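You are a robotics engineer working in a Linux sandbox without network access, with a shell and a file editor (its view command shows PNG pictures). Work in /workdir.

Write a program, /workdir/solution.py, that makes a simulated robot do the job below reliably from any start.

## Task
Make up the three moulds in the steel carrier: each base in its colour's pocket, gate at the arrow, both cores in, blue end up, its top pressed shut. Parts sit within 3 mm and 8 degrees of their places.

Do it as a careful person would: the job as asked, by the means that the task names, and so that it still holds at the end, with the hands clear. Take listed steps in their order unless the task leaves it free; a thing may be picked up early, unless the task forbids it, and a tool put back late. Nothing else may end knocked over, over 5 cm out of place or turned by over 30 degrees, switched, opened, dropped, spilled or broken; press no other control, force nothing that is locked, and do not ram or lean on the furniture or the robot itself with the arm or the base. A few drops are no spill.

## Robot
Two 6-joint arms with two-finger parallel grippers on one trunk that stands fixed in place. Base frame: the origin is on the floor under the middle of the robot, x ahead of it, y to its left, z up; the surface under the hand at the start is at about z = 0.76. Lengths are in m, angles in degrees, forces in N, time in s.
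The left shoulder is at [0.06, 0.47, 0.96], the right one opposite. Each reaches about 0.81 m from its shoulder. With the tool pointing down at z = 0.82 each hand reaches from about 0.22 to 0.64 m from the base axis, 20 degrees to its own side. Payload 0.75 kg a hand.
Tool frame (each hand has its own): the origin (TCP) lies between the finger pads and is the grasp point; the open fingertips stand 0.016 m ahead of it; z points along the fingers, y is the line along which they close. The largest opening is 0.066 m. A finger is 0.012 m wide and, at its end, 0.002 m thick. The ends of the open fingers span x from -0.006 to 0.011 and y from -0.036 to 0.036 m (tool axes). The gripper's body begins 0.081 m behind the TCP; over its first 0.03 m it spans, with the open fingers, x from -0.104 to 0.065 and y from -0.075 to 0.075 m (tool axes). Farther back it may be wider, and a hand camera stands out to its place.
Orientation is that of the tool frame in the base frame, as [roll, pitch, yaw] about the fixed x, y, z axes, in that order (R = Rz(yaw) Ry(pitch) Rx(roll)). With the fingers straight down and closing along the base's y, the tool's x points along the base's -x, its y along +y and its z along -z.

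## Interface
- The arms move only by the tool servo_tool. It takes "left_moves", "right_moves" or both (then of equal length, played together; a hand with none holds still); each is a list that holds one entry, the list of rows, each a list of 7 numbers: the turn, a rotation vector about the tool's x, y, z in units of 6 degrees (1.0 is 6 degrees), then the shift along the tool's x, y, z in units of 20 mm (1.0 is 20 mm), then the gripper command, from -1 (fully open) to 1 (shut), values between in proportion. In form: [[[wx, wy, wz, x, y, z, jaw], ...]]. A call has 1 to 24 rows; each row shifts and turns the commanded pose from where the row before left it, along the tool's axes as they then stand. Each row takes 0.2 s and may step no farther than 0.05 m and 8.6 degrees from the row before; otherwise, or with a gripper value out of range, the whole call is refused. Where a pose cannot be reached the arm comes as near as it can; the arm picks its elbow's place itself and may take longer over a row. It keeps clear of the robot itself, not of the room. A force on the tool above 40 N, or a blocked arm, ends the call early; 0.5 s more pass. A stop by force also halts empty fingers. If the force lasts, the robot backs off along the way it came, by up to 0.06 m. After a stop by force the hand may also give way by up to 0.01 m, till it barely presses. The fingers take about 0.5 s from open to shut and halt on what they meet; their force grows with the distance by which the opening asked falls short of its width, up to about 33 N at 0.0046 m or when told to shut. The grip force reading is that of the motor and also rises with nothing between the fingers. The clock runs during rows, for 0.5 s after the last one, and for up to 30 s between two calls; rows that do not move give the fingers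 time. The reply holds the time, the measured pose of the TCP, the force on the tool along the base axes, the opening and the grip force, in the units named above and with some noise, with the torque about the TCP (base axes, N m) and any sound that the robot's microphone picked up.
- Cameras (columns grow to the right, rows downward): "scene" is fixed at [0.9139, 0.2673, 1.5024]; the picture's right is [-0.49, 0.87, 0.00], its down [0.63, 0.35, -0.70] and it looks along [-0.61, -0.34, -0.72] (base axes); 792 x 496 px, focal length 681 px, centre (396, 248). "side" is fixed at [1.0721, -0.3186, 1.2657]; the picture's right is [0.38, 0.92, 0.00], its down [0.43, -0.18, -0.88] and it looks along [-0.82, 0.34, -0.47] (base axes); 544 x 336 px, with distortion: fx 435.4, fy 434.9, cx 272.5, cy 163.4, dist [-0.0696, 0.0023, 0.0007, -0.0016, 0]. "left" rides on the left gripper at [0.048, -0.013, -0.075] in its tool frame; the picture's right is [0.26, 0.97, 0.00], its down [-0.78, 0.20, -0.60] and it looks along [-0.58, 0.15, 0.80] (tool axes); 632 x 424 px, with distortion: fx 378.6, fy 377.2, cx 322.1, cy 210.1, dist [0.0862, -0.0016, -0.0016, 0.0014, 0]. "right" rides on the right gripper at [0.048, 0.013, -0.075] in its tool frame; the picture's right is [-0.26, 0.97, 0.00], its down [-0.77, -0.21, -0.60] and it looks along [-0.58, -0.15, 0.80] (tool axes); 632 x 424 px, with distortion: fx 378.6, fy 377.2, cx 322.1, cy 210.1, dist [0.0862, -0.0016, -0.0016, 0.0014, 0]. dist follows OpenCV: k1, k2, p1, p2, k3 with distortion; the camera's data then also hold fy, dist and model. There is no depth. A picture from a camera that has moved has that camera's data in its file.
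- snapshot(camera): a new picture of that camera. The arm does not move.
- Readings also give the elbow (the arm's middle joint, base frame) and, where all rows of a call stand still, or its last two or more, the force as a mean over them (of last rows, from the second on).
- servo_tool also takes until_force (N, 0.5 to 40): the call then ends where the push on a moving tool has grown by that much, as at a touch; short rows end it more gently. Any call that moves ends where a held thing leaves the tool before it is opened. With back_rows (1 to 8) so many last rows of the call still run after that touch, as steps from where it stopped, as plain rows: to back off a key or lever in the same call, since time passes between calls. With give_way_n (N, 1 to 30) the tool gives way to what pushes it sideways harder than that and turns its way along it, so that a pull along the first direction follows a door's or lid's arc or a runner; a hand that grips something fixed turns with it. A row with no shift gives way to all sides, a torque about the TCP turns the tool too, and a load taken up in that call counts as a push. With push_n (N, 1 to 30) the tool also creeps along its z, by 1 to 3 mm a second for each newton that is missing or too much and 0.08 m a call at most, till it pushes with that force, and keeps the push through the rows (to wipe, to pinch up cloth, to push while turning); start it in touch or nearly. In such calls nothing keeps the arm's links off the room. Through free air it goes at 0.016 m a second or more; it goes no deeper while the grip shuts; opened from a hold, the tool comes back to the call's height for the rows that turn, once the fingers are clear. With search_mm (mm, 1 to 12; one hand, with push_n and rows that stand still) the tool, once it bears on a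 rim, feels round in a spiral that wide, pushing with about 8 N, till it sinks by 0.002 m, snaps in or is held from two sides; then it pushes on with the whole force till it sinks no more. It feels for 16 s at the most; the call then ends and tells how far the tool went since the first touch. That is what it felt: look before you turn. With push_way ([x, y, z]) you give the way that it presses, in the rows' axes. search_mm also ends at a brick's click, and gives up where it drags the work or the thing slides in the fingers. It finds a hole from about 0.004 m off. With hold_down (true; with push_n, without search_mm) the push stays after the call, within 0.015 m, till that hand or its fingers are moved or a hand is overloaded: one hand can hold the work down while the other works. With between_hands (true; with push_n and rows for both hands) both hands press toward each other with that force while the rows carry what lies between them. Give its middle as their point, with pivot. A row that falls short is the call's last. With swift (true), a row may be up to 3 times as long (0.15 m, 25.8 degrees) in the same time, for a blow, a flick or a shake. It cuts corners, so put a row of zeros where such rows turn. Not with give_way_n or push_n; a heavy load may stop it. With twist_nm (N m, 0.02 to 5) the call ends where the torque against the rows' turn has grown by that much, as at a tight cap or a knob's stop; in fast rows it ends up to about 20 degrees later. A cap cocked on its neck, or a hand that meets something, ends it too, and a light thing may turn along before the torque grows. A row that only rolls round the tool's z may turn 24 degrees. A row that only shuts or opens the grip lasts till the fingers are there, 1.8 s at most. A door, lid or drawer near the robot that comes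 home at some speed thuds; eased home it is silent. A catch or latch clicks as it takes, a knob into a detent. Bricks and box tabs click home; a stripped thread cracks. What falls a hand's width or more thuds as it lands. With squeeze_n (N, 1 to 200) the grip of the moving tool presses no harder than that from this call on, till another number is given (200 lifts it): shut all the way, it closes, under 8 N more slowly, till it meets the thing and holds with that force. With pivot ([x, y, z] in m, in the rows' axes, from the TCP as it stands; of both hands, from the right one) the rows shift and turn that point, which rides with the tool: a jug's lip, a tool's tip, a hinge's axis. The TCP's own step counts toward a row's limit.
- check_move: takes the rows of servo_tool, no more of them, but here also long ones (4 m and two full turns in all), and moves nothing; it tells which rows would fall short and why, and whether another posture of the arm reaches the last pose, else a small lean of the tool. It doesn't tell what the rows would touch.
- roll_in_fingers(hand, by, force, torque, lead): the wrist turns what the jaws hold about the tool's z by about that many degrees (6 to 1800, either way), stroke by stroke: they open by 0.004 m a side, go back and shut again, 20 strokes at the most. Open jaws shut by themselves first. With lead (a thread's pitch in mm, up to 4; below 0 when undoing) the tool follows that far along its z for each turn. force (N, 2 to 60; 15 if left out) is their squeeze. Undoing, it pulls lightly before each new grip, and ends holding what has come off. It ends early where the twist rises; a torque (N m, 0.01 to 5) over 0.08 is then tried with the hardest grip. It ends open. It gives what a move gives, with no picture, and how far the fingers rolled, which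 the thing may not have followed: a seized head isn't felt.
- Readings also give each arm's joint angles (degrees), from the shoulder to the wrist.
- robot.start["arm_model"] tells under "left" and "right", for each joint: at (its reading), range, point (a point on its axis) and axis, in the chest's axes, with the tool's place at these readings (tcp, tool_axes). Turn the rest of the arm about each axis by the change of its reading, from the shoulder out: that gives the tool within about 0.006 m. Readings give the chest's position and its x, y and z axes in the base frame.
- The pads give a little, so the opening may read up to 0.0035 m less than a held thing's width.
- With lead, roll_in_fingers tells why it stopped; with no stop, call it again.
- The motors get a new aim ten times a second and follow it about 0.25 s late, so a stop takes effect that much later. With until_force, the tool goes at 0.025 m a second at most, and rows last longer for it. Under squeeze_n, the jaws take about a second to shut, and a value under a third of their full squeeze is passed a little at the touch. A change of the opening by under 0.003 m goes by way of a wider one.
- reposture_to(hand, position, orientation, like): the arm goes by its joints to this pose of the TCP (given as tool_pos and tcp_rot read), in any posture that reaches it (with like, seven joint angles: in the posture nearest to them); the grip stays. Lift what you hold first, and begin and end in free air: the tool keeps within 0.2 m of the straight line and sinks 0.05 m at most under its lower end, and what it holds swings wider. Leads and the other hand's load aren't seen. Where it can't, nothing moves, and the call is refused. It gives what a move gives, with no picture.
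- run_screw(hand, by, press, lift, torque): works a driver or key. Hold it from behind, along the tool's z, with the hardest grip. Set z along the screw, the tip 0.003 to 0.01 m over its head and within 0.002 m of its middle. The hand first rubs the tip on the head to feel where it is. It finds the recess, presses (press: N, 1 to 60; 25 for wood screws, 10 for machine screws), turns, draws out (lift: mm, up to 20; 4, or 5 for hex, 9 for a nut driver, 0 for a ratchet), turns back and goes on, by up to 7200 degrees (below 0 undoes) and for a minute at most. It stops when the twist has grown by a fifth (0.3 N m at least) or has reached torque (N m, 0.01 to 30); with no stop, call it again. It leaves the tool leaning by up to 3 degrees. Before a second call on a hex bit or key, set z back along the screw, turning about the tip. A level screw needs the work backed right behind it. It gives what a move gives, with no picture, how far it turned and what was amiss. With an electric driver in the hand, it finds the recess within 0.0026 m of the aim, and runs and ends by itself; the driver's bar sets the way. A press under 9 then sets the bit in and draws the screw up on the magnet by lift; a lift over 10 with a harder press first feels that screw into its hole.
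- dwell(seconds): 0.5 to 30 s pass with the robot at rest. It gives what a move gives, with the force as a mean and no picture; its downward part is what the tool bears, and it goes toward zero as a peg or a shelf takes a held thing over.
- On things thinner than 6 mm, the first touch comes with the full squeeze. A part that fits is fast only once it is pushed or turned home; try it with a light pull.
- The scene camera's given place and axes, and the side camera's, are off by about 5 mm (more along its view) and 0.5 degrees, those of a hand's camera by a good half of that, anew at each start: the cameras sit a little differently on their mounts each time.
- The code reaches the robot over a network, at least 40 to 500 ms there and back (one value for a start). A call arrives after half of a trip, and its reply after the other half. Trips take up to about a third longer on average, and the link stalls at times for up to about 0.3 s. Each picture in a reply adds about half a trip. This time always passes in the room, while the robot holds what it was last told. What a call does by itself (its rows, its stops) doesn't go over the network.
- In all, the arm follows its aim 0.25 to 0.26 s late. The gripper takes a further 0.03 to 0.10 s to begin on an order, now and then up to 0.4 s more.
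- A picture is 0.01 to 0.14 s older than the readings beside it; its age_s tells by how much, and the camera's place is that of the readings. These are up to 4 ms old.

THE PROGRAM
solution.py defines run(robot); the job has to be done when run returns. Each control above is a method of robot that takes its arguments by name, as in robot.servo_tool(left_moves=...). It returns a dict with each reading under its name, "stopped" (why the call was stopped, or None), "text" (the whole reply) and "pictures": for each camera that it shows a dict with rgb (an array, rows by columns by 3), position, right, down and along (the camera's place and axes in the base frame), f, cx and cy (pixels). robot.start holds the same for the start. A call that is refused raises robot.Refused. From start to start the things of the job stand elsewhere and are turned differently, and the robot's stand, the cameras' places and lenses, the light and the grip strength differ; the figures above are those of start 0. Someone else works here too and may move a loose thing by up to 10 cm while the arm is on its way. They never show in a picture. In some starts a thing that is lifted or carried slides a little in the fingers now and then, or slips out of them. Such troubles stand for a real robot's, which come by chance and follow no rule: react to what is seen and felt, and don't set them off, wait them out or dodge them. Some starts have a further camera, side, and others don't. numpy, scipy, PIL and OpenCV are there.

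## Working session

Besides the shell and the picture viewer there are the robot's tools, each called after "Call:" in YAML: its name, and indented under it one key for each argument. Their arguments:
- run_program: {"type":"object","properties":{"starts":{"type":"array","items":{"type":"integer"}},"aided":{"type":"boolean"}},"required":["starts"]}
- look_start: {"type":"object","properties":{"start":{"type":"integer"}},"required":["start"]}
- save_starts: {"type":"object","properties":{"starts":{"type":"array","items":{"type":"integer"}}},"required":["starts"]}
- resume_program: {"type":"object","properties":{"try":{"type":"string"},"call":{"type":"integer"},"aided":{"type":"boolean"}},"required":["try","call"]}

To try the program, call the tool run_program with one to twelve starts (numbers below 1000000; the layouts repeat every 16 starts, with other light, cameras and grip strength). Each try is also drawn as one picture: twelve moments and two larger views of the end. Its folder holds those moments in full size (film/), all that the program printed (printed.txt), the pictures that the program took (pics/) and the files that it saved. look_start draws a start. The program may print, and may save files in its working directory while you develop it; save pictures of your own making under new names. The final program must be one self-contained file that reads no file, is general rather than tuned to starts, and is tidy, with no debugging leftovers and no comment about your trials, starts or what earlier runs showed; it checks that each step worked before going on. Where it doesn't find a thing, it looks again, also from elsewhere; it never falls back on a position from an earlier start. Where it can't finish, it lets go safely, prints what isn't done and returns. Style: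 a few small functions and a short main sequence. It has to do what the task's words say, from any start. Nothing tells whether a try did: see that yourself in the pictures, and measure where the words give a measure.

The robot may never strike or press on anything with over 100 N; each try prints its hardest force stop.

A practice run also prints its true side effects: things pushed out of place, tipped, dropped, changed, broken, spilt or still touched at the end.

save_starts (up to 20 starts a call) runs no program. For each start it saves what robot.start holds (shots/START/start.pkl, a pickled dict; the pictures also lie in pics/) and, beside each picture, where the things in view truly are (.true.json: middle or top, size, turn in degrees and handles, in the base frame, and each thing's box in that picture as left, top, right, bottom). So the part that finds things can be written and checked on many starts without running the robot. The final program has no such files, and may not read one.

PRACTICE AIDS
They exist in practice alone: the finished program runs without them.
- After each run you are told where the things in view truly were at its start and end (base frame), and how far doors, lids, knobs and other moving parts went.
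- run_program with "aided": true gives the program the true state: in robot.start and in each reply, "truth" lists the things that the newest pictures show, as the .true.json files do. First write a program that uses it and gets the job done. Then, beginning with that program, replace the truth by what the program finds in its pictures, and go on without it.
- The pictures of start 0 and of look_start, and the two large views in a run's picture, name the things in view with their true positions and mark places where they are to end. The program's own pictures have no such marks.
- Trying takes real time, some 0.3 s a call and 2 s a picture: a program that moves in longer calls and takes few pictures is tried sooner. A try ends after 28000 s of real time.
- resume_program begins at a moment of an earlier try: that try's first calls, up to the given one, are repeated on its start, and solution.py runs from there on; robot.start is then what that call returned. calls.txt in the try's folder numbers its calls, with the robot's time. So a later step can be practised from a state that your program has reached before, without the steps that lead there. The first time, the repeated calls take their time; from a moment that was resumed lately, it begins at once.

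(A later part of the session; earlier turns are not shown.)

View /workdir/runs/031_start20005/film.png

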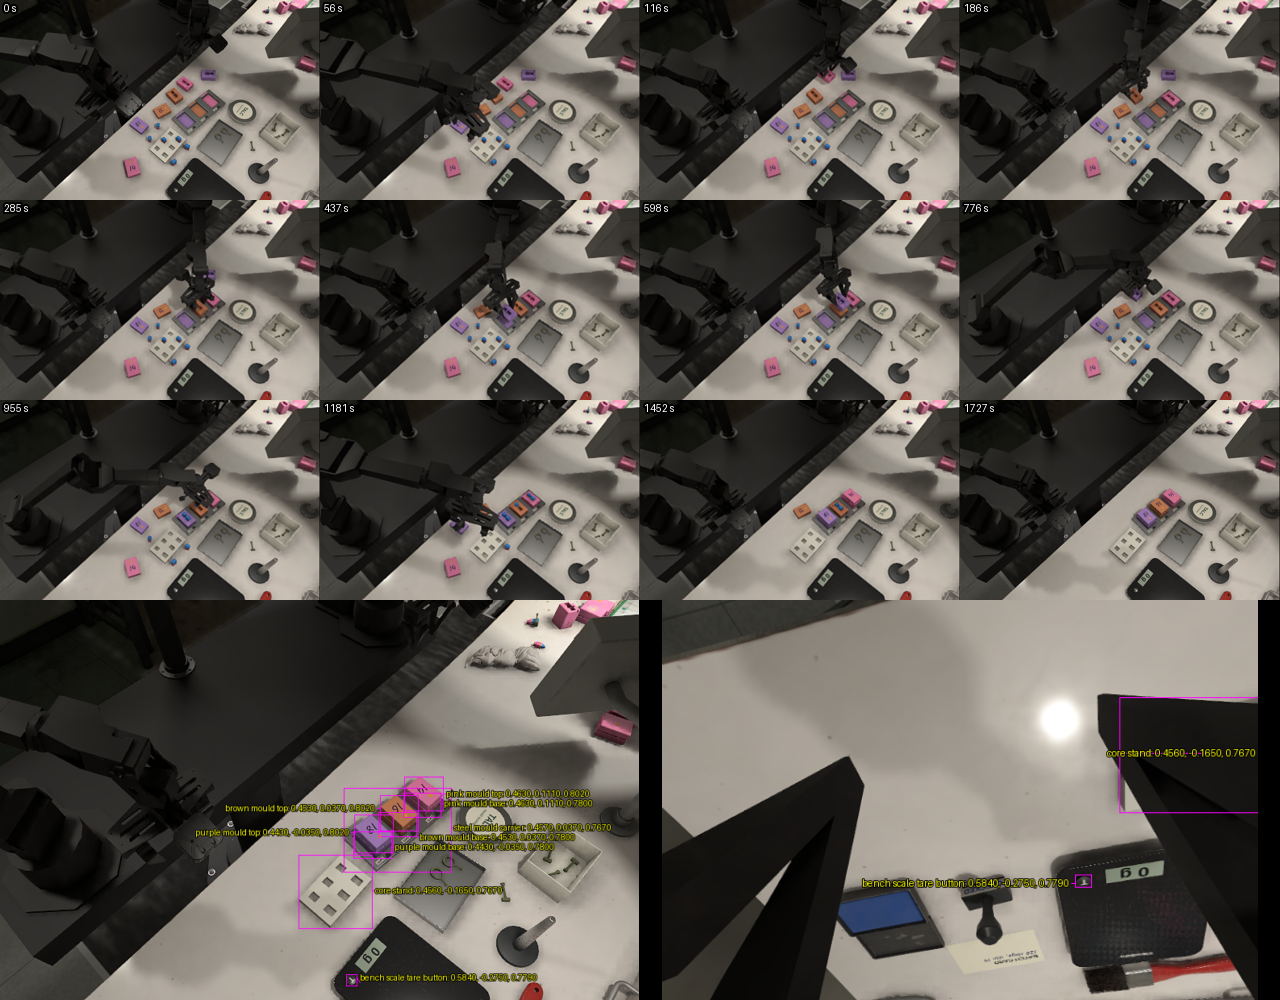

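```bash
cd /workdir; ls runs/031_start20005/pics | wc -l; ls runs/031_start20005/pics | sed -n '1,6p;400,404p'; ls runs/031_start20005; grep -c . runs/031_start20005/calls.txt
```

```text
612
000_left.json
000_left.png
000_right.json
000_right.png
000_scene.json
000_scene.png
524_left.png
527_left.json
527_left.png
532_left.json
532_left.png
calls.txt
film
film.png
pics
printed.txt
solution.py
1351
```

```bash
cd /workdir && cmp solution.py dev/sol_031.py && echo same && wc -l solution.py && python3 -m py_compile solution.py && echo compiles && grep -nE "open\(|pickle|truth|json|np\.load|imread|imwrite|time\.sleep" solution.py; ls runs | tail -15; for d in runs/031_*; do echo "== $d"; cat $d/printed.txt; done
```

```text
same
1436 solution.py
compiles
029_start130
029_start131
030_start123
031_start20004
031_start20005
031_start20006
031_start20007
031_start20008
031_start20009
031_start20010
031_start20011
031_start20012
031_start20013
031_start20014
031_start20015
== runs/031_start20004
The pink base slipped out of the fingers and has to be found again.
All three moulds are made up.
== runs/031_start20005
The pink top stands too high and is seated anew.
All three moulds are made up.
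== runs/031_start20006
All three moulds are made up.
== runs/031_start20007
All three moulds are made up.
== runs/031_start20008
All three moulds are made up.
== runs/031_start20009
All three moulds are made up.
== runs/031_start20010
The purple top stands too high and is seated anew.
All three moulds are made up.
== runs/031_start20011
The brown top slipped out of the fingers and has to be found again.
The pink top slipped out of the fingers and has to be found again.
All three moulds are made up.
== runs/031_start20012
The brown top stands too high and is seated anew.
All three moulds are made up.
== runs/031_start20013
All three moulds are made up.
== runs/031_start20014
All three moulds are made up.
== runs/031_start20015
All three moulds are made up.
```

```bash
cd /workdir && ls runs/031_start20005 runs/031_start20005/film && ls runs/031_start20005/pics | wc -l && cat dev/wrapper.py && wc -l src/* && sed -n 1,5p runs/031_start20005/calls.txt | cut -c1-250
```

```text
runs/031_start20005:
calls.txt
film
film.png
pics
printed.txt
solution.py

runs/031_start20005/film:
00_0s.png
01_56s.png
02_116s.png
03_186s.png
04_285s.png
05_437s.png
06_598s.png
07_776s.png
08_955s.png
09_1181s.png
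10_1452s.png
11_1727s.png
612
import sys;sys.path.insert(0,'/workdir/dev')
import hook
def run(robot): hook.run(robot)
   61 src/1_geometry.py
  144 src/2_things.py
  302 src/3_vision.py
  212 src/4_arm.py
  272 src/5_bench.py
  108 src/6_plan.py
  334 src/7_job.py
 1433 total
1 1.8 s reposture_to
2 3.2 s reposture_to
3 4.9 s servo_tool
4 5.0 s snapshot
5 7.8 s servo_tool
```

```bash
cd /workdir && sed -n 1,520p solution.py
```

```text
"""Make up the three moulds in the steel carrier: bases, then cores, then tops, pressed shut.

The parts are found by fitting their shapes to the edges in the hand cameras' pictures. A first
survey also calibrates the arms. Each round of the main loop then plans one pick and place from
what was last seen, by way of a bare spot on the table where one grip cannot do it all.
Lengths are in metres and angles in radians; poses are 4 x 4 matrices in the base frame.
"""
from dataclasses import dataclass, replace
from functools import cache
from itertools import product

import cv2
import numpy as np
from numpy.linalg import inv, norm
from scipy.optimize import least_squares
from scipy.spatial.transform import Rotation

MM, DEG = 0.001, np.pi / 180
TABLE = 0.76


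# ---------------------------------------------------------------- poses

def pose(R, p=(0, 0, 0)):
    T = np.zeros(np.broadcast_shapes(np.shape(R)[:-2], np.shape(p)[:-1]) + (4, 4))
    T[..., :3, :3], T[..., :3, 3], T[..., 3, 3] = R, p, 1
    return T


def shift(x=0.0, y=0.0, z=0.0):
    return pose(np.eye(3), np.stack(np.broadcast_arrays(x, y, z), -1))


def turn(axis, angle):
    return pose(Rotation.from_rotvec(np.multiply.outer(angle, np.eye(3)["xyz".index(axis)])).as_matrix())


def exp(step):
    """The pose of a step: a rotation vector followed by a shift."""
    return pose(cv2.Rodrigues(np.array(step[:3], float))[0], step[3:])


def log(T):
    return np.concatenate([Rotation.from_matrix(T[..., :3, :3]).as_rotvec(), T[..., :3, 3]], -1)


def apply(T, points):
    return np.asarray(points) @ np.swapaxes(T[..., :3, :3], -1, -2) + T[..., :3, 3][..., None, :]


def apart(A, B):
    """The distance and the angle between two poses."""
    step = log(inv(A) @ B)
    return norm(step[3:]), norm(step[:3])


def spread(tilt, yaw, across, height):
    """How far a pose may be off, from degrees and millimetres."""
    return np.array([tilt * DEG, tilt * DEG, yaw * DEG, across * MM, across * MM, height * MM])


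# ---------------------------------------------------------------- the things and their shapes

POCKETS = {"pink": -74 * MM, "brown": 0.0, "purple": 74 * MM}
CORES = ("broad", "narrow")
SIZE = {"carrier": (226, 98, 14), "base": (45.8, 63.8, 26), "top": (45.8, 63.8, 20),
        "broad": (11.5, 18, 32), "narrow": (11.5, 14.7, 32)}
COUNT = dict.fromkeys(SIZE, 1) | dict.fromkeys(CORES, 3)       # of a kind and colour
SEAT_ON_BASE = {"broad": shift(0, 6 * MM, 8 * MM), "narrow": shift(0, -15 * MM, 8 * MM),
                "top": shift(0, 0, 26 * MM)}
STAND_FLOOR, STAND_TOP = 5 * MM, 14 * MM
FACES = [turn(axis, angle * DEG) for axis, angle in
         (("x", 0), ("x", 90), ("x", -90), ("y", 90), ("y", -90), ("x", 180))]


@dataclass(eq=False)
class Thing:
    """Its own frame has the origin in the middle of its underside and y toward the gate."""
    kind: str
    colour: str
    T: np.ndarray
    seen_from: float = TABLE - 0.05     # below this height it is hidden, as in the core stand
    holder: object = None               # the thing that it is seated in
    home: bool = False                  # whether a base or a top has been pressed home
    score: float = 0.0
    weight: np.ndarray = None           # what the last picture told about its pose

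    def __str__(self):
        return f"{self.kind} core" if self.kind in CORES else f"{self.colour} {self.kind}"

    @property
    def size(self):
        return np.array(SIZE[self.kind]) * MM

    @property
    def middle(self):
        return self.T[:3, 3] + self.T[:3, 2] * self.size[2] / 2

    @property
    def upright(self):
        return self.T[2, 2] > 0.9

    def corners(self):
        return apply(self.T, np.array(list(product((-0.5, 0.5), (-0.5, 0.5), (0, 1)))) * self.size)


def resting(kind, x, y, yaw, face=FACES[0], floor=TABLE):
    """The pose of a thing that rests on one of its faces, with its middle above x, y."""
    size = np.array(SIZE[kind]) * MM
    height = abs(face[2, :3]) @ size / 2
    return shift(x, y, floor + height) @ turn("z", yaw) @ face @ shift(z=-size[2] / 2)


def seat_of(kind, holder, colour):
    """Where a thing belongs in the carrier or in a base."""
    return holder.T @ (shift(POCKETS[colour], -4 * MM, 6 * MM) if kind == "base" else SEAT_ON_BASE[kind])


def twins(kind, T):
    """The poses in which a thing looks the same."""
    return [T, T @ turn("z", np.pi)] if kind in CORES else [T]


def levelled(thing):
    """A thing's pose without the small tilt that is only an error of sight."""
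    axis = np.argmax(abs(thing.T[2, :3]))
    up = thing.T[:3, axis] * np.sign(thing.T[2, axis])
    if up[2] < np.cos(5 * DEG):
        return thing.T
    return shift(*thing.middle) @ exp([*np.cross(up, [0, 0, 1]), 0, 0, 0]) @ shift(*-thing.middle) @ thing.T


def settled(thing):
    """A thing's pose, levelled and drawn halfway to what it rests on, so that errors do not add up."""
    T = levelled(thing)
    if thing.holder:
        floors = [seat_of(thing.kind, thing.holder, thing.colour)[2, 3]]
    else:
        floors = [TABLE, TABLE + STAND_FLOOR * (thing.kind in CORES)]
    lift = min(replace(thing, T=T).corners()[:, 2].min() - floors, key=abs)
    return shift(z=-lift / 2) @ T if abs(lift) < 5 * MM else T


def sits_in(thing, holder):
    """Whether a thing is in its seat in the holder."""
    seats = twins(thing.kind, seat_of(thing.kind, holder, thing.colour))
    return any(np.all(np.less(apart(thing.T, seat), (4 * MM, 5 * DEG))) for seat in seats)


def plate(x, width, y0, y1, z):
    return np.array([[x + side * width / 2, y, z] for side in (-1, 1) for y in (y0, y1)])


def rounded(kind, levels, radius=2.2):
    """Points on a block with round corners; each level is a height and an inset, in mm."""
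    half, points = np.array(SIZE[kind][:2]) / 2, []
    for (z, inset), signs, angle in product(levels, product((-1, 1), repeat=2), np.arange(4) * 30 * DEG):
        bend = max(radius - inset, 0.3 * radius)
        points.append([*signs * (half - inset - bend + bend * np.array([np.cos(angle), np.sin(angle)])), z])
    return np.array(points)


@cache
def patches(kind, colour):
    """A thing's convex patches of one paint each, as points in its own frame."""
    if kind == "carrier":
        found = []
        for paint, x in POCKETS.items():
            x /= MM
            arrow = np.array([[x, 32.7, 14], [x + 9, 46, 14], [x - 9, 46, 14]])
            found += [(plate(x, 40, -46.6, -40.6, 14), paint), (plate(x, 39.8, -33.1, 24.8, 6), paint),
                      (arrow, "dark")]
    elif kind in CORES:
        found = [(rounded(kind, [(0, 1.8), (1.8, 0), (15, 0)]), "pink"),
                 (rounded(kind, [(19.1, 0), (28.9, 0), (32, 2)]), "blue")]
    else:
        edge = [(0, 2.15), (0.29, 1.08), (1.08, 0.29), (2.15, 0)]
        found = [(rounded(kind, edge + [(SIZE[kind][2] - z, inset) for z, inset in edge]), colour)]
        if kind == "base":
            found += [(plate(0, 12.8, -3.7, 15.5, 25.6), "dark"), (plate(0, 12.8, -23, -7.1, 25.6), "dark")]
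        else:
            around = np.arange(12) * 30 * DEG
            found.append((np.c_[4.2 * np.cos(around), 16.9 + 4.2 * np.sin(around), np.full(12, 20)], "yellow"))
    return [(points * MM, paint) for points, paint in found]


@cache
def solids(kind):
    """The boxes of a thing that block the view, as lowest and highest corners."""
    if kind == "carrier":
        boxes = [[(x0, -49, 0), (x1, 49, 14)] for x0, x1 in ((-113, -97.6), (-50.4, -23.6), (23.6, 50.4), (97.6, 113))]
        boxes += [[(-113, -49, 0), (113, -36.6, 14)], [(-113, 28.6, 0), (113, 49, 14)]]
    else:
        x, y, z = SIZE[kind]
        boxes = [[(-x / 2, -y / 2, 0), (x / 2, y / 2, 30 if kind in CORES else z)]]
    return np.array(boxes) * MM


def finger(opening, side):
    """The corners of a finger's wedge, in the tool frame."""
    wedge = np.array([[-1.8, 0, 16.4], [8.1, 0, 16.5], [8.1, 1.7, 16.5],
                      [19.4, 26.6, -40], [-22.1, 5.6, -40], [15.1, 5, -40]]) * MM
    return (wedge + [0, opening / 2, 0]) * [1, side, 1]


# ---------------------------------------------------------------- pictures

PAINTS = {"pink": (305, 350, 0.19), "brown": (6, 29, 0.22), "purple": (250, 292, 0.16),
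          "blue": (203, 220, 0.33), "yellow": (30, 50, 0.38)}      # range of hue, least saturation
LAYERS = [*PAINTS, "dark", "red-green", "green-blue", "light"]
DARK, LIGHT = LAYERS.index("dark"), LAYERS.index("light")


def camera_of(picture):
    axes = np.array([picture["right"], picture["down"], picture["along"]]).T
    return pose(Rotation.from_matrix(axes).as_matrix(), picture["position"])


def table_colour(rgb):
    """The usual colour of a picture's bright parts, which are mostly white table."""
    few = rgb[::3, ::3].reshape(-1, 3).astype(np.float32)
    bright = (few.max(1) < 250) & (few.mean(1) > 0.55 * np.percentile(few.mean(1), 90))
    return np.median(few[bright] if bright.any() else few, 0) + 1


def split_paints(rgb, white):
    """The picture in LAYERS. white is the camera's colour for the table; its brightness varies."""
    r, g, b = cv2.split(cv2.GaussianBlur(rgb.astype(np.float32), (0, 0), 0.6) / white * np.mean(white / table_colour(rgb)))
    u, v, light = r - (g + b) / 2, 0.866 * (g - b), (r + g + b) / 3
    chroma, hue = cv2.cartToPolar(u, v, angleInDegrees=True)
    saturation = chroma / (np.maximum(np.maximum(r, g), b) + 0.05)
    paints = [np.clip(np.minimum(hue - low, high - hue) / 6 + 0.5, 0, 1) * np.clip((saturation - least) / 0.08 + 0.5, 0, 1)
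              for low, high, least in PAINTS.values()]
    return np.array(paints + [-np.log(light + 0.05), u, v, light], np.float32)


class Shot:
    """A hand camera's picture, the pose that it was taken from and what the fingers hide of it."""

    def __init__(self, picture, white, camera, tool, opening):
        self.picture, self.layers = picture, split_paints(picture["rgb"], white)
        self.focal = np.array([picture["f"], picture.get("fy", picture["f"])])
        self.centre = np.array([picture["cx"], picture["cy"]])
        self.lens = np.array(picture.get("dist", np.zeros(5)), float)
        self.view, self.eye, self.tool = inv(camera), camera[:3, 3], tool
        hand = []
        for side in (-1, 1):
            wedge = finger(opening, side)
            root = [[x * MM, side * (y * MM + opening / 2), z * MM]
                    for (x, z), y in product(((23, -43), (26, -50), (14, -42), (-20, -55)), (4, 26))]
            hand += [np.r_[wedge[:3], 1.15 * wedge[3:] - 0.15 * wedge[[2, 0, 1]]], root]
        self.blind = self.cover([apply(tool, points) for points in hand], 5)
        self.blind[:4] = self.blind[-4:] = self.blind[:, :4] = self.blind[:, -4:] = True

    def project(self, points):
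        local = apply(self.view, points)
        x, y = (local[..., :2] / np.maximum(local[..., 2:], 0.005)).T
        k1, k2, p1, p2, k3 = self.lens
        r = np.minimum(x * x + y * y, 2)
        gain = 1 + r * (k1 + r * (k2 + r * k3))
        bent = [x * gain + 2 * p1 * x * y + p2 * (r + 2 * x * x), y * gain + p1 * (r + 2 * y * y) + 2 * p2 * x * y]
        return np.array(bent).T * self.focal + self.centre

    def on_level(self, pixels, z):
        """Where the rays through these pixels meet the level z, as x and y."""
        rays = cv2.undistortPoints(((pixels - self.centre) / self.focal)[:, None], np.eye(3), self.lens)[:, 0]
        rays = np.c_[rays, np.ones(len(rays))] @ self.view[:3, :3]
        return self.eye[:2] + rays[:, :2] * (z - self.eye[2]) / np.minimum(rays[:, 2:], -0.05)

    def border(self, points, pitch=4):
        """Evenly spaced points on the outline of a convex shape, and its direction there."""
        local = apply(self.view, points)
        if local[:, 2].min() < 0.01:
            return np.zeros((2, 0, 3))
        flat = (local[:, :2] / local[:, 2:] * self.focal).astype(np.float32)
        first = cv2.convexHull(flat, returnPoints=False)[:, 0]
        second = np.roll(first, -1)
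        lengths = norm(flat[second] - flat[first], axis=1)
        ends = np.cumsum(lengths)
        steps = np.arange(pitch / 2, ends[-1], max(pitch, ends[-1] / 400))
        side = np.searchsorted(ends, steps)
        along = (points[second] - points[first])[side]
        return points[second][side] - along * ((ends[side] - steps) / lengths[side])[:, None], along

    def cover(self, shapes, margin):
        """The pixels that these convex shapes cover."""
        mask = np.zeros(self.layers.shape[1:], np.uint8)
        for points in shapes:
            outline = self.border(points)[0]
            if len(outline) > 2:
                cv2.fillPoly(mask, [np.int32(self.project(outline))], 1)
        return cv2.dilate(mask, np.ones((2 * margin + 1,) * 2, np.uint8)) > 0

    def within(self, mask, pixels):
        column, row = np.clip(pixels + 0.5, 0, np.array(mask.shape[::-1]) - 1).astype(int).T
        return mask[row, column]

    def read(self, layer, pixels):
        """Values of a layer, or of one layer for each row of pixels."""
        _, rows, columns = self.layers.shape
        u = np.clip(pixels[..., 0], 0, columns - 1)
        v = np.clip(pixels[..., 1], 0, rows - 1) + np.reshape(layer, (-1, 1)) * rows
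        return cv2.remap(self.layers.reshape(-1, columns), *np.float32(np.broadcast_arrays(u, v)), cv2.INTER_LINEAR)

    def edges(self, layer, pixels, normals, reach):
        """How far out along each normal the paint ends, and whether it does so within reach."""
        steps = np.arange(-reach - 2, reach + 3)
        values = self.read(layer, pixels[:, None] + normals[:, None] * steps[:, None])
        fall = 0.5 * (values[:, :-4] - values[:, 4:]) + 0.7 * (values[:, 1:-3] - values[:, 3:-1])
        best = np.argmax(np.minimum(fall, 1.3) * (1 - 0.4 * (steps[2:-2] / reach) ** 2) + 0.02 * fall, 1)
        found = fall[np.arange(len(best)), best] > np.where(layer == DARK, 0.35, 0.55)
        offset, use = steps[2:-2][best].astype(float), np.where((layer == DARK)[:, None], [0, 0, 1], [1, 1, 0])
        for _ in range(2):
            across = pixels[:, None] + normals[:, None] * (offset[:, None] + np.linspace(-2.5, 2.5, 11))[..., None]
            tint = np.stack([self.read(k, across) for k in range(DARK + 1, LIGHT + 1)], -1) * use[:, None]
            tint -= tint[:, -2:].mean(1, keepdims=True)
            inner = tint[:, :2].mean(1, keepdims=True)
            share = (tint * inner).sum(2) / ((inner ** 2).sum(2) + 1e-6)
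            offset += np.clip(np.clip(share[:, 1:-1], -0.2, 1.2).sum(1) / 2 - 2.25, -1, 1)
        return offset, found


def in_line(thing, eye, points, margin):
    """Which of the points the thing hides from the eye, and which are seen against it."""
    local = apply(inv(thing.T), np.r_[[eye], points])
    rays = local[0] - local[1:] + 1e-12
    crossings = ((solids(thing.kind) + [[-margin], [margin]])[:, :, None] - local[1:]) / rays
    enter, leave = crossings.min(1).max(2), crossings.max(1).min(2)
    return ((leave > np.maximum(enter, 0)) & (enter < 1)).any(0), (leave > enter).any(0)


def outlines(shot, group, scene):
    """Visible points on the paint borders of a group of things, and the share that is visible."""
    parts = []
    for index, thing in enumerate(group):
        for points, paint in patches(thing.kind, thing.colour):
            points, along = shot.border(apply(thing.T, points))
            parts.append(np.c_[points, along, np.tile([LAYERS.index(paint), index, thing.seen_from], (len(points), 1))])
    parts = np.concatenate(parts)
    total = len(parts)
    parts = parts[~shot.within(shot.blind, shot.project(parts[:, :3])) & (parts[:, 2] > parts[:, 8])]
    for index, thing in enumerate([*group, *scene]):
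        if len(parts) and norm(parts[:, :3] - thing.middle, axis=1).min() < norm(thing.size) / 2 + 0.07:
            own = parts[:, 7] == index
            hidden, against = in_line(thing, shot.eye, parts[:, :3], 0.7 * MM)
            if thing.colour in POCKETS:
                hidden |= against & (parts[:, 6] == LAYERS.index(thing.colour))
            if own.any():
                hidden[own] = in_line(thing, shot.eye, parts[own, :3], -1.2 * MM)[0]
            parts = parts[~hidden]
    return parts[:, :3], parts[:, 3:6], parts[:, 6].astype(int), len(parts) / max(total, 1)


def align(shot, borders, blind, frame, doubt, reaches):
    """The rigid move that lays model borders on the picture's edges.

    borders(move) gives them; doubt is the move's likely size in the given frame. Also returns the
    share of the border that matches and the weight of that evidence.
    """
    step, move, back = np.zeros(6), np.eye(4), inv(frame)
    for reach in reaches:
        points, along, layer = borders(move)
        if len(points) < 8:
            return np.eye(4), 0.0, np.zeros((6, 6))
        pixels = shot.project(points)
        normals = (shot.project(points + along / 1000) - pixels)[:, ::-1] * [1, -1]
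        normals /= norm(normals, axis=1, keepdims=True) + 1e-12
        offset, found = shot.edges(layer, pixels, normals, reach)
        edges, unmoved = pixels + normals * offset[:, None], apply(inv(move), points)
        found &= ~shot.within(blind, edges)
        for _ in range(3):
            points = apply(move, unmoved)
            local = apply(shot.view, points)
            miss = ((edges - shot.project(points)) * normals).sum(1)
            slope = np.c_[normals, -(normals * local[:, :2]).sum(1) / local[:, 2]] * shot.focal[0] / local[:, 2:]
            slope = slope @ shot.view[:3, :3] @ frame[:3, :3]
            slope = np.c_[np.cross(apply(back, points) - step[3:], slope), slope]
            trusted = slope.T * found / (1 + (3 * miss / reach) ** 2)
            step += np.linalg.solve(trusted @ slope + np.diag(doubt ** -2.0), trusted @ miss - step / doubt ** 2)
            move = frame @ exp(step) @ back
    return move, np.mean(found / (1 + (miss / 1.2) ** 4)), trusted @ slope


def fit(shot, group, scene, doubt, frame=None, reaches=(16, 8, 4, 3)):
    """A copy of the group's first thing where the picture shows the group, moved as one body."""
    def borders(move):
        return outlines(shot, [replace(thing, T=move @ thing.T) for thing in group], scene)[:3]

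    lead = group[0]
    frame = shift(*lead.T[:3, 3]) if frame is None else frame
    move, score, weight = align(shot, borders, shot.blind, frame, doubt, reaches)
    return replace(lead, T=move @ lead.T, score=score, weight=weight)


def fit_fingers(shot, opening):
    """The tool's pose as the dark wedges of the fingers show it, and how well they match."""
    def borders(move):
        tool = move @ shot.tool
        points, along = np.concatenate([shot.border(apply(tool, finger(opening, side))) for side in (-1, 1)], 1)
        free = apply(inv(tool), points)[:, 2] > -22 * MM
        return points[free], along[free], np.full(free.sum(), DARK)

    nothing = np.zeros_like(shot.blind)
    move, score, _ = align(shot, borders, nothing, shot.tool, spread(0.3, 0.3, 2.5, 3), (25, 20, 12, 8, 4, 3))
    return move @ shot.tool, score


def marks(shot, thing):
    """How well a thing's upper face shows its marks, from 0 to 1: holes and ring, dot or blue tip."""
    if thing.kind == "carrier" or apply(inv(thing.T), [shot.eye])[0, 2] < thing.size[2] + 0.02:
        return 0.5
    x, y = np.mgrid[-18:19, -28:29].reshape(2, -1)
    if thing.kind != "base":
        spot = np.hypot(x, y - 17 * (thing.kind == "top")) < 3
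        x, y = x[spot], y[spot]
    pixels = shot.project(apply(thing.T, np.c_[x * MM, y * MM, np.full(len(x), thing.size[2])]))
    clear = ~shot.within(shot.blind, pixels)
    if clear.mean() < 0.6:
        return 0.0
    values = shot.read(LAYERS.index({"base": "dark", "top": "yellow"}.get(thing.kind, "blue")), pixels[None])[0]
    if thing.kind != "base":
        return values[clear].mean()
    recess = (abs(x) < 6.5) & (y > -23.5) & (y < 16) & (abs(y + 5.3) > 1.6) | (abs(np.hypot(x, y - 7.5) - 12.2) < 1)
    stack = np.float32([values * clear, recess * clear, clear]).T
    smooth = cv2.GaussianBlur(stack.reshape(37, 57, 3), (0, 0), 3).reshape(-1, 3)[clear]
    detail = stack[clear, :2] - smooth[:, :2] / smooth[:, 2:]       # what is left without the shadows
    return 1.3 * np.nan_to_num(np.corrcoef(detail.T)[0, 1])


def blobs(shot, paint, taken):
    """The pixels of each patch of a paint outside the mask taken."""
    mask = cv2.morphologyEx(np.uint8((shot.layers[LAYERS.index(paint)] > 0.5) & ~taken), cv2.MORPH_OPEN, np.ones((3, 3)))
    contours = cv2.findContours(mask, cv2.RETR_EXTERNAL, cv2.CHAIN_APPROX_SIMPLE)[0]
    return [contour[:, 0].astype(float) for contour in contours if cv2.contourArea(contour) > 60]


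def footprint(shot, blob, z):
    """Middle, heading and area of the rectangle round a blob that is taken to lie at the level z."""
    (x, y), sides, angle = cv2.minAreaRect(np.float32(shot.on_level(blob, z) / MM))
    return x * MM, y * MM, angle * DEG, sides[0] * sides[1]


def guesses(shot, paint, blob, upright, floor):
    """The things, upright or fallen, that a blob of paint could belong to if it rests on that floor."""
    if paint == "blue":
        x, y, yaw, area = footprint(shot, blob, floor + (28 if upright else 8) * MM)
        if not 100 < area < 900:
            return
        for kind, eighth in product(CORES, range(4 if upright else 8)):
            heading = yaw + eighth * 45 * DEG
            if upright:
                yield Thing(kind, paint, resting(kind, x, y, heading, floor=floor))
                yield Thing(kind, paint, resting(kind, x, y, heading, floor=floor + STAND_FLOOR), floor + STAND_TOP + MM)
            else:
                for face in FACES[1], FACES[3]:
                    yield Thing(kind, paint, resting(kind, x, y, heading, face, floor) @ shift(z=-9.5 * MM))
        return
    x, y, yaw, area = footprint(shot, blob, floor + 12 * MM)
    if 1200 < area < 8000:
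        for heading in yaw + np.arange(4) * 90 * DEG:
            for kind, face in product(("base", "top"), FACES[:1] if upright else FACES[1:]):
                yield Thing(kind, paint, resting(kind, x, y, heading, face, floor))
            if upright and floor == TABLE:
                pocket = shift(*footprint(shot, blob, TABLE + 6 * MM)[:2], TABLE) @ turn("z", heading)
                yield Thing("carrier", "steel", pocket @ shift(-POCKETS[paint], 4 * MM))


def near(shot, point):
    """Whether a point is close enough to the camera, and seen steeply enough, to trust the picture."""
    ray = shot.eye - point
    return norm(ray) < min(0.38, 1.6 * ray[2])


def best_of(shot, candidates, scene, doubt):
    """The candidate that fits the picture best, or None if none fits well and is well in view."""
    rough = sorted((fit(shot, [thing], scene, doubt, reaches=(14, 7)) for thing in candidates),
                   key=lambda thing: -thing.score - 0.3 * marks(shot, thing))
    rated = []
    for thing in (fit(shot, [thing], scene, doubt, reaches=(6, 3, 3)) for thing in rough[:8]):
        marked, visible = marks(shot, thing), outlines(shot, [thing], scene)[3]
        least_score, least_visible = (0.7, 0.45) if thing.upright else (0.78, 0.7)
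        if thing.score > least_score and marked >= 0.5 and visible > least_visible:
            rated.append((thing.score + 0.3 * marked + 0.3 * visible, thing))
    return max(rated, key=lambda entry: entry[0], default=(0, None))[1]


def silhouettes(shot, things, margin):
    return shot.cover([apply(thing.T, points) for thing in things for points, _ in patches(thing.kind, thing.colour)]
                      + [thing.corners() for thing in things if thing.kind in CORES], margin)


def discover(shot, known, paints, doubt, stances=(True, False), floors=(TABLE,)):
    """The things that the picture shows besides the known ones, upright (True) or fallen (False)."""
    seated = [(thing.kind, thing.colour) for thing in known if thing.holder]
    fixed = {name for name in seated if seated.count(name) >= COUNT[name[0]]} | {("carrier", "steel") for _ in seated}
    found, rim = [], cv2.dilate(np.uint8(shot.blind), np.ones((5, 5))) > 0
    for upright, paint in product(stances, paints):
        for blob in blobs(shot, paint, silhouettes(shot, known + found, 3) | shot.blind):
            x, y = shot.on_level(blob, TABLE).mean(0)
            whole = not shot.within(rim, blob).any() or (upright and paint != "blue")
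            if whole and near(shot, [x, y, TABLE]) and shot.within(silhouettes(shot, found, 3), blob).mean() < 0.5:
                options = [thing for floor in floors for thing in guesses(shot, paint, blob, upright, floor)
                           if (thing.kind, thing.colour) not in fixed]
                thing = best_of(shot, options, known + found, doubt)
                found += [thing] if thing else []
    return found


# ---------------------------------------------------------------- the arms

DOWN = turn("y", np.pi)                                 # fingers down, camera looking ahead
FLANGE = turn("y", -np.pi / 2) @ DOWN
ROW_UNITS = np.array([6 * DEG] * 3 + [20 * MM] * 3)
JOINT_LOW = np.array([-120, -100, 16, -75, 18, -168]) * DEG
JOINT_HIGH = np.array([120, -10.5, 150, 75, 121, 168]) * DEG
STIFFNESS = np.array([43, 265, 227, 10, 37, 10])        # of the joints' motors, in N m per radian
# Likely size of an arm's errors: joint offsets, bending under load, camera mount, shoulder's place.
ERROR_SIZES = np.r_[np.array([1.5, 1.5, 1.5, 3, 3, 3, 0.7, 1.2, 0.7]) * DEG, spread(0.4, 0.4, 2.5, 3), [2 * MM] * 3]
WIDE_OPEN = 66 * MM
PAD = shift(3 * MM, 0, 13 * MM)                         # where the fingertips grip, in the tool frame
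```

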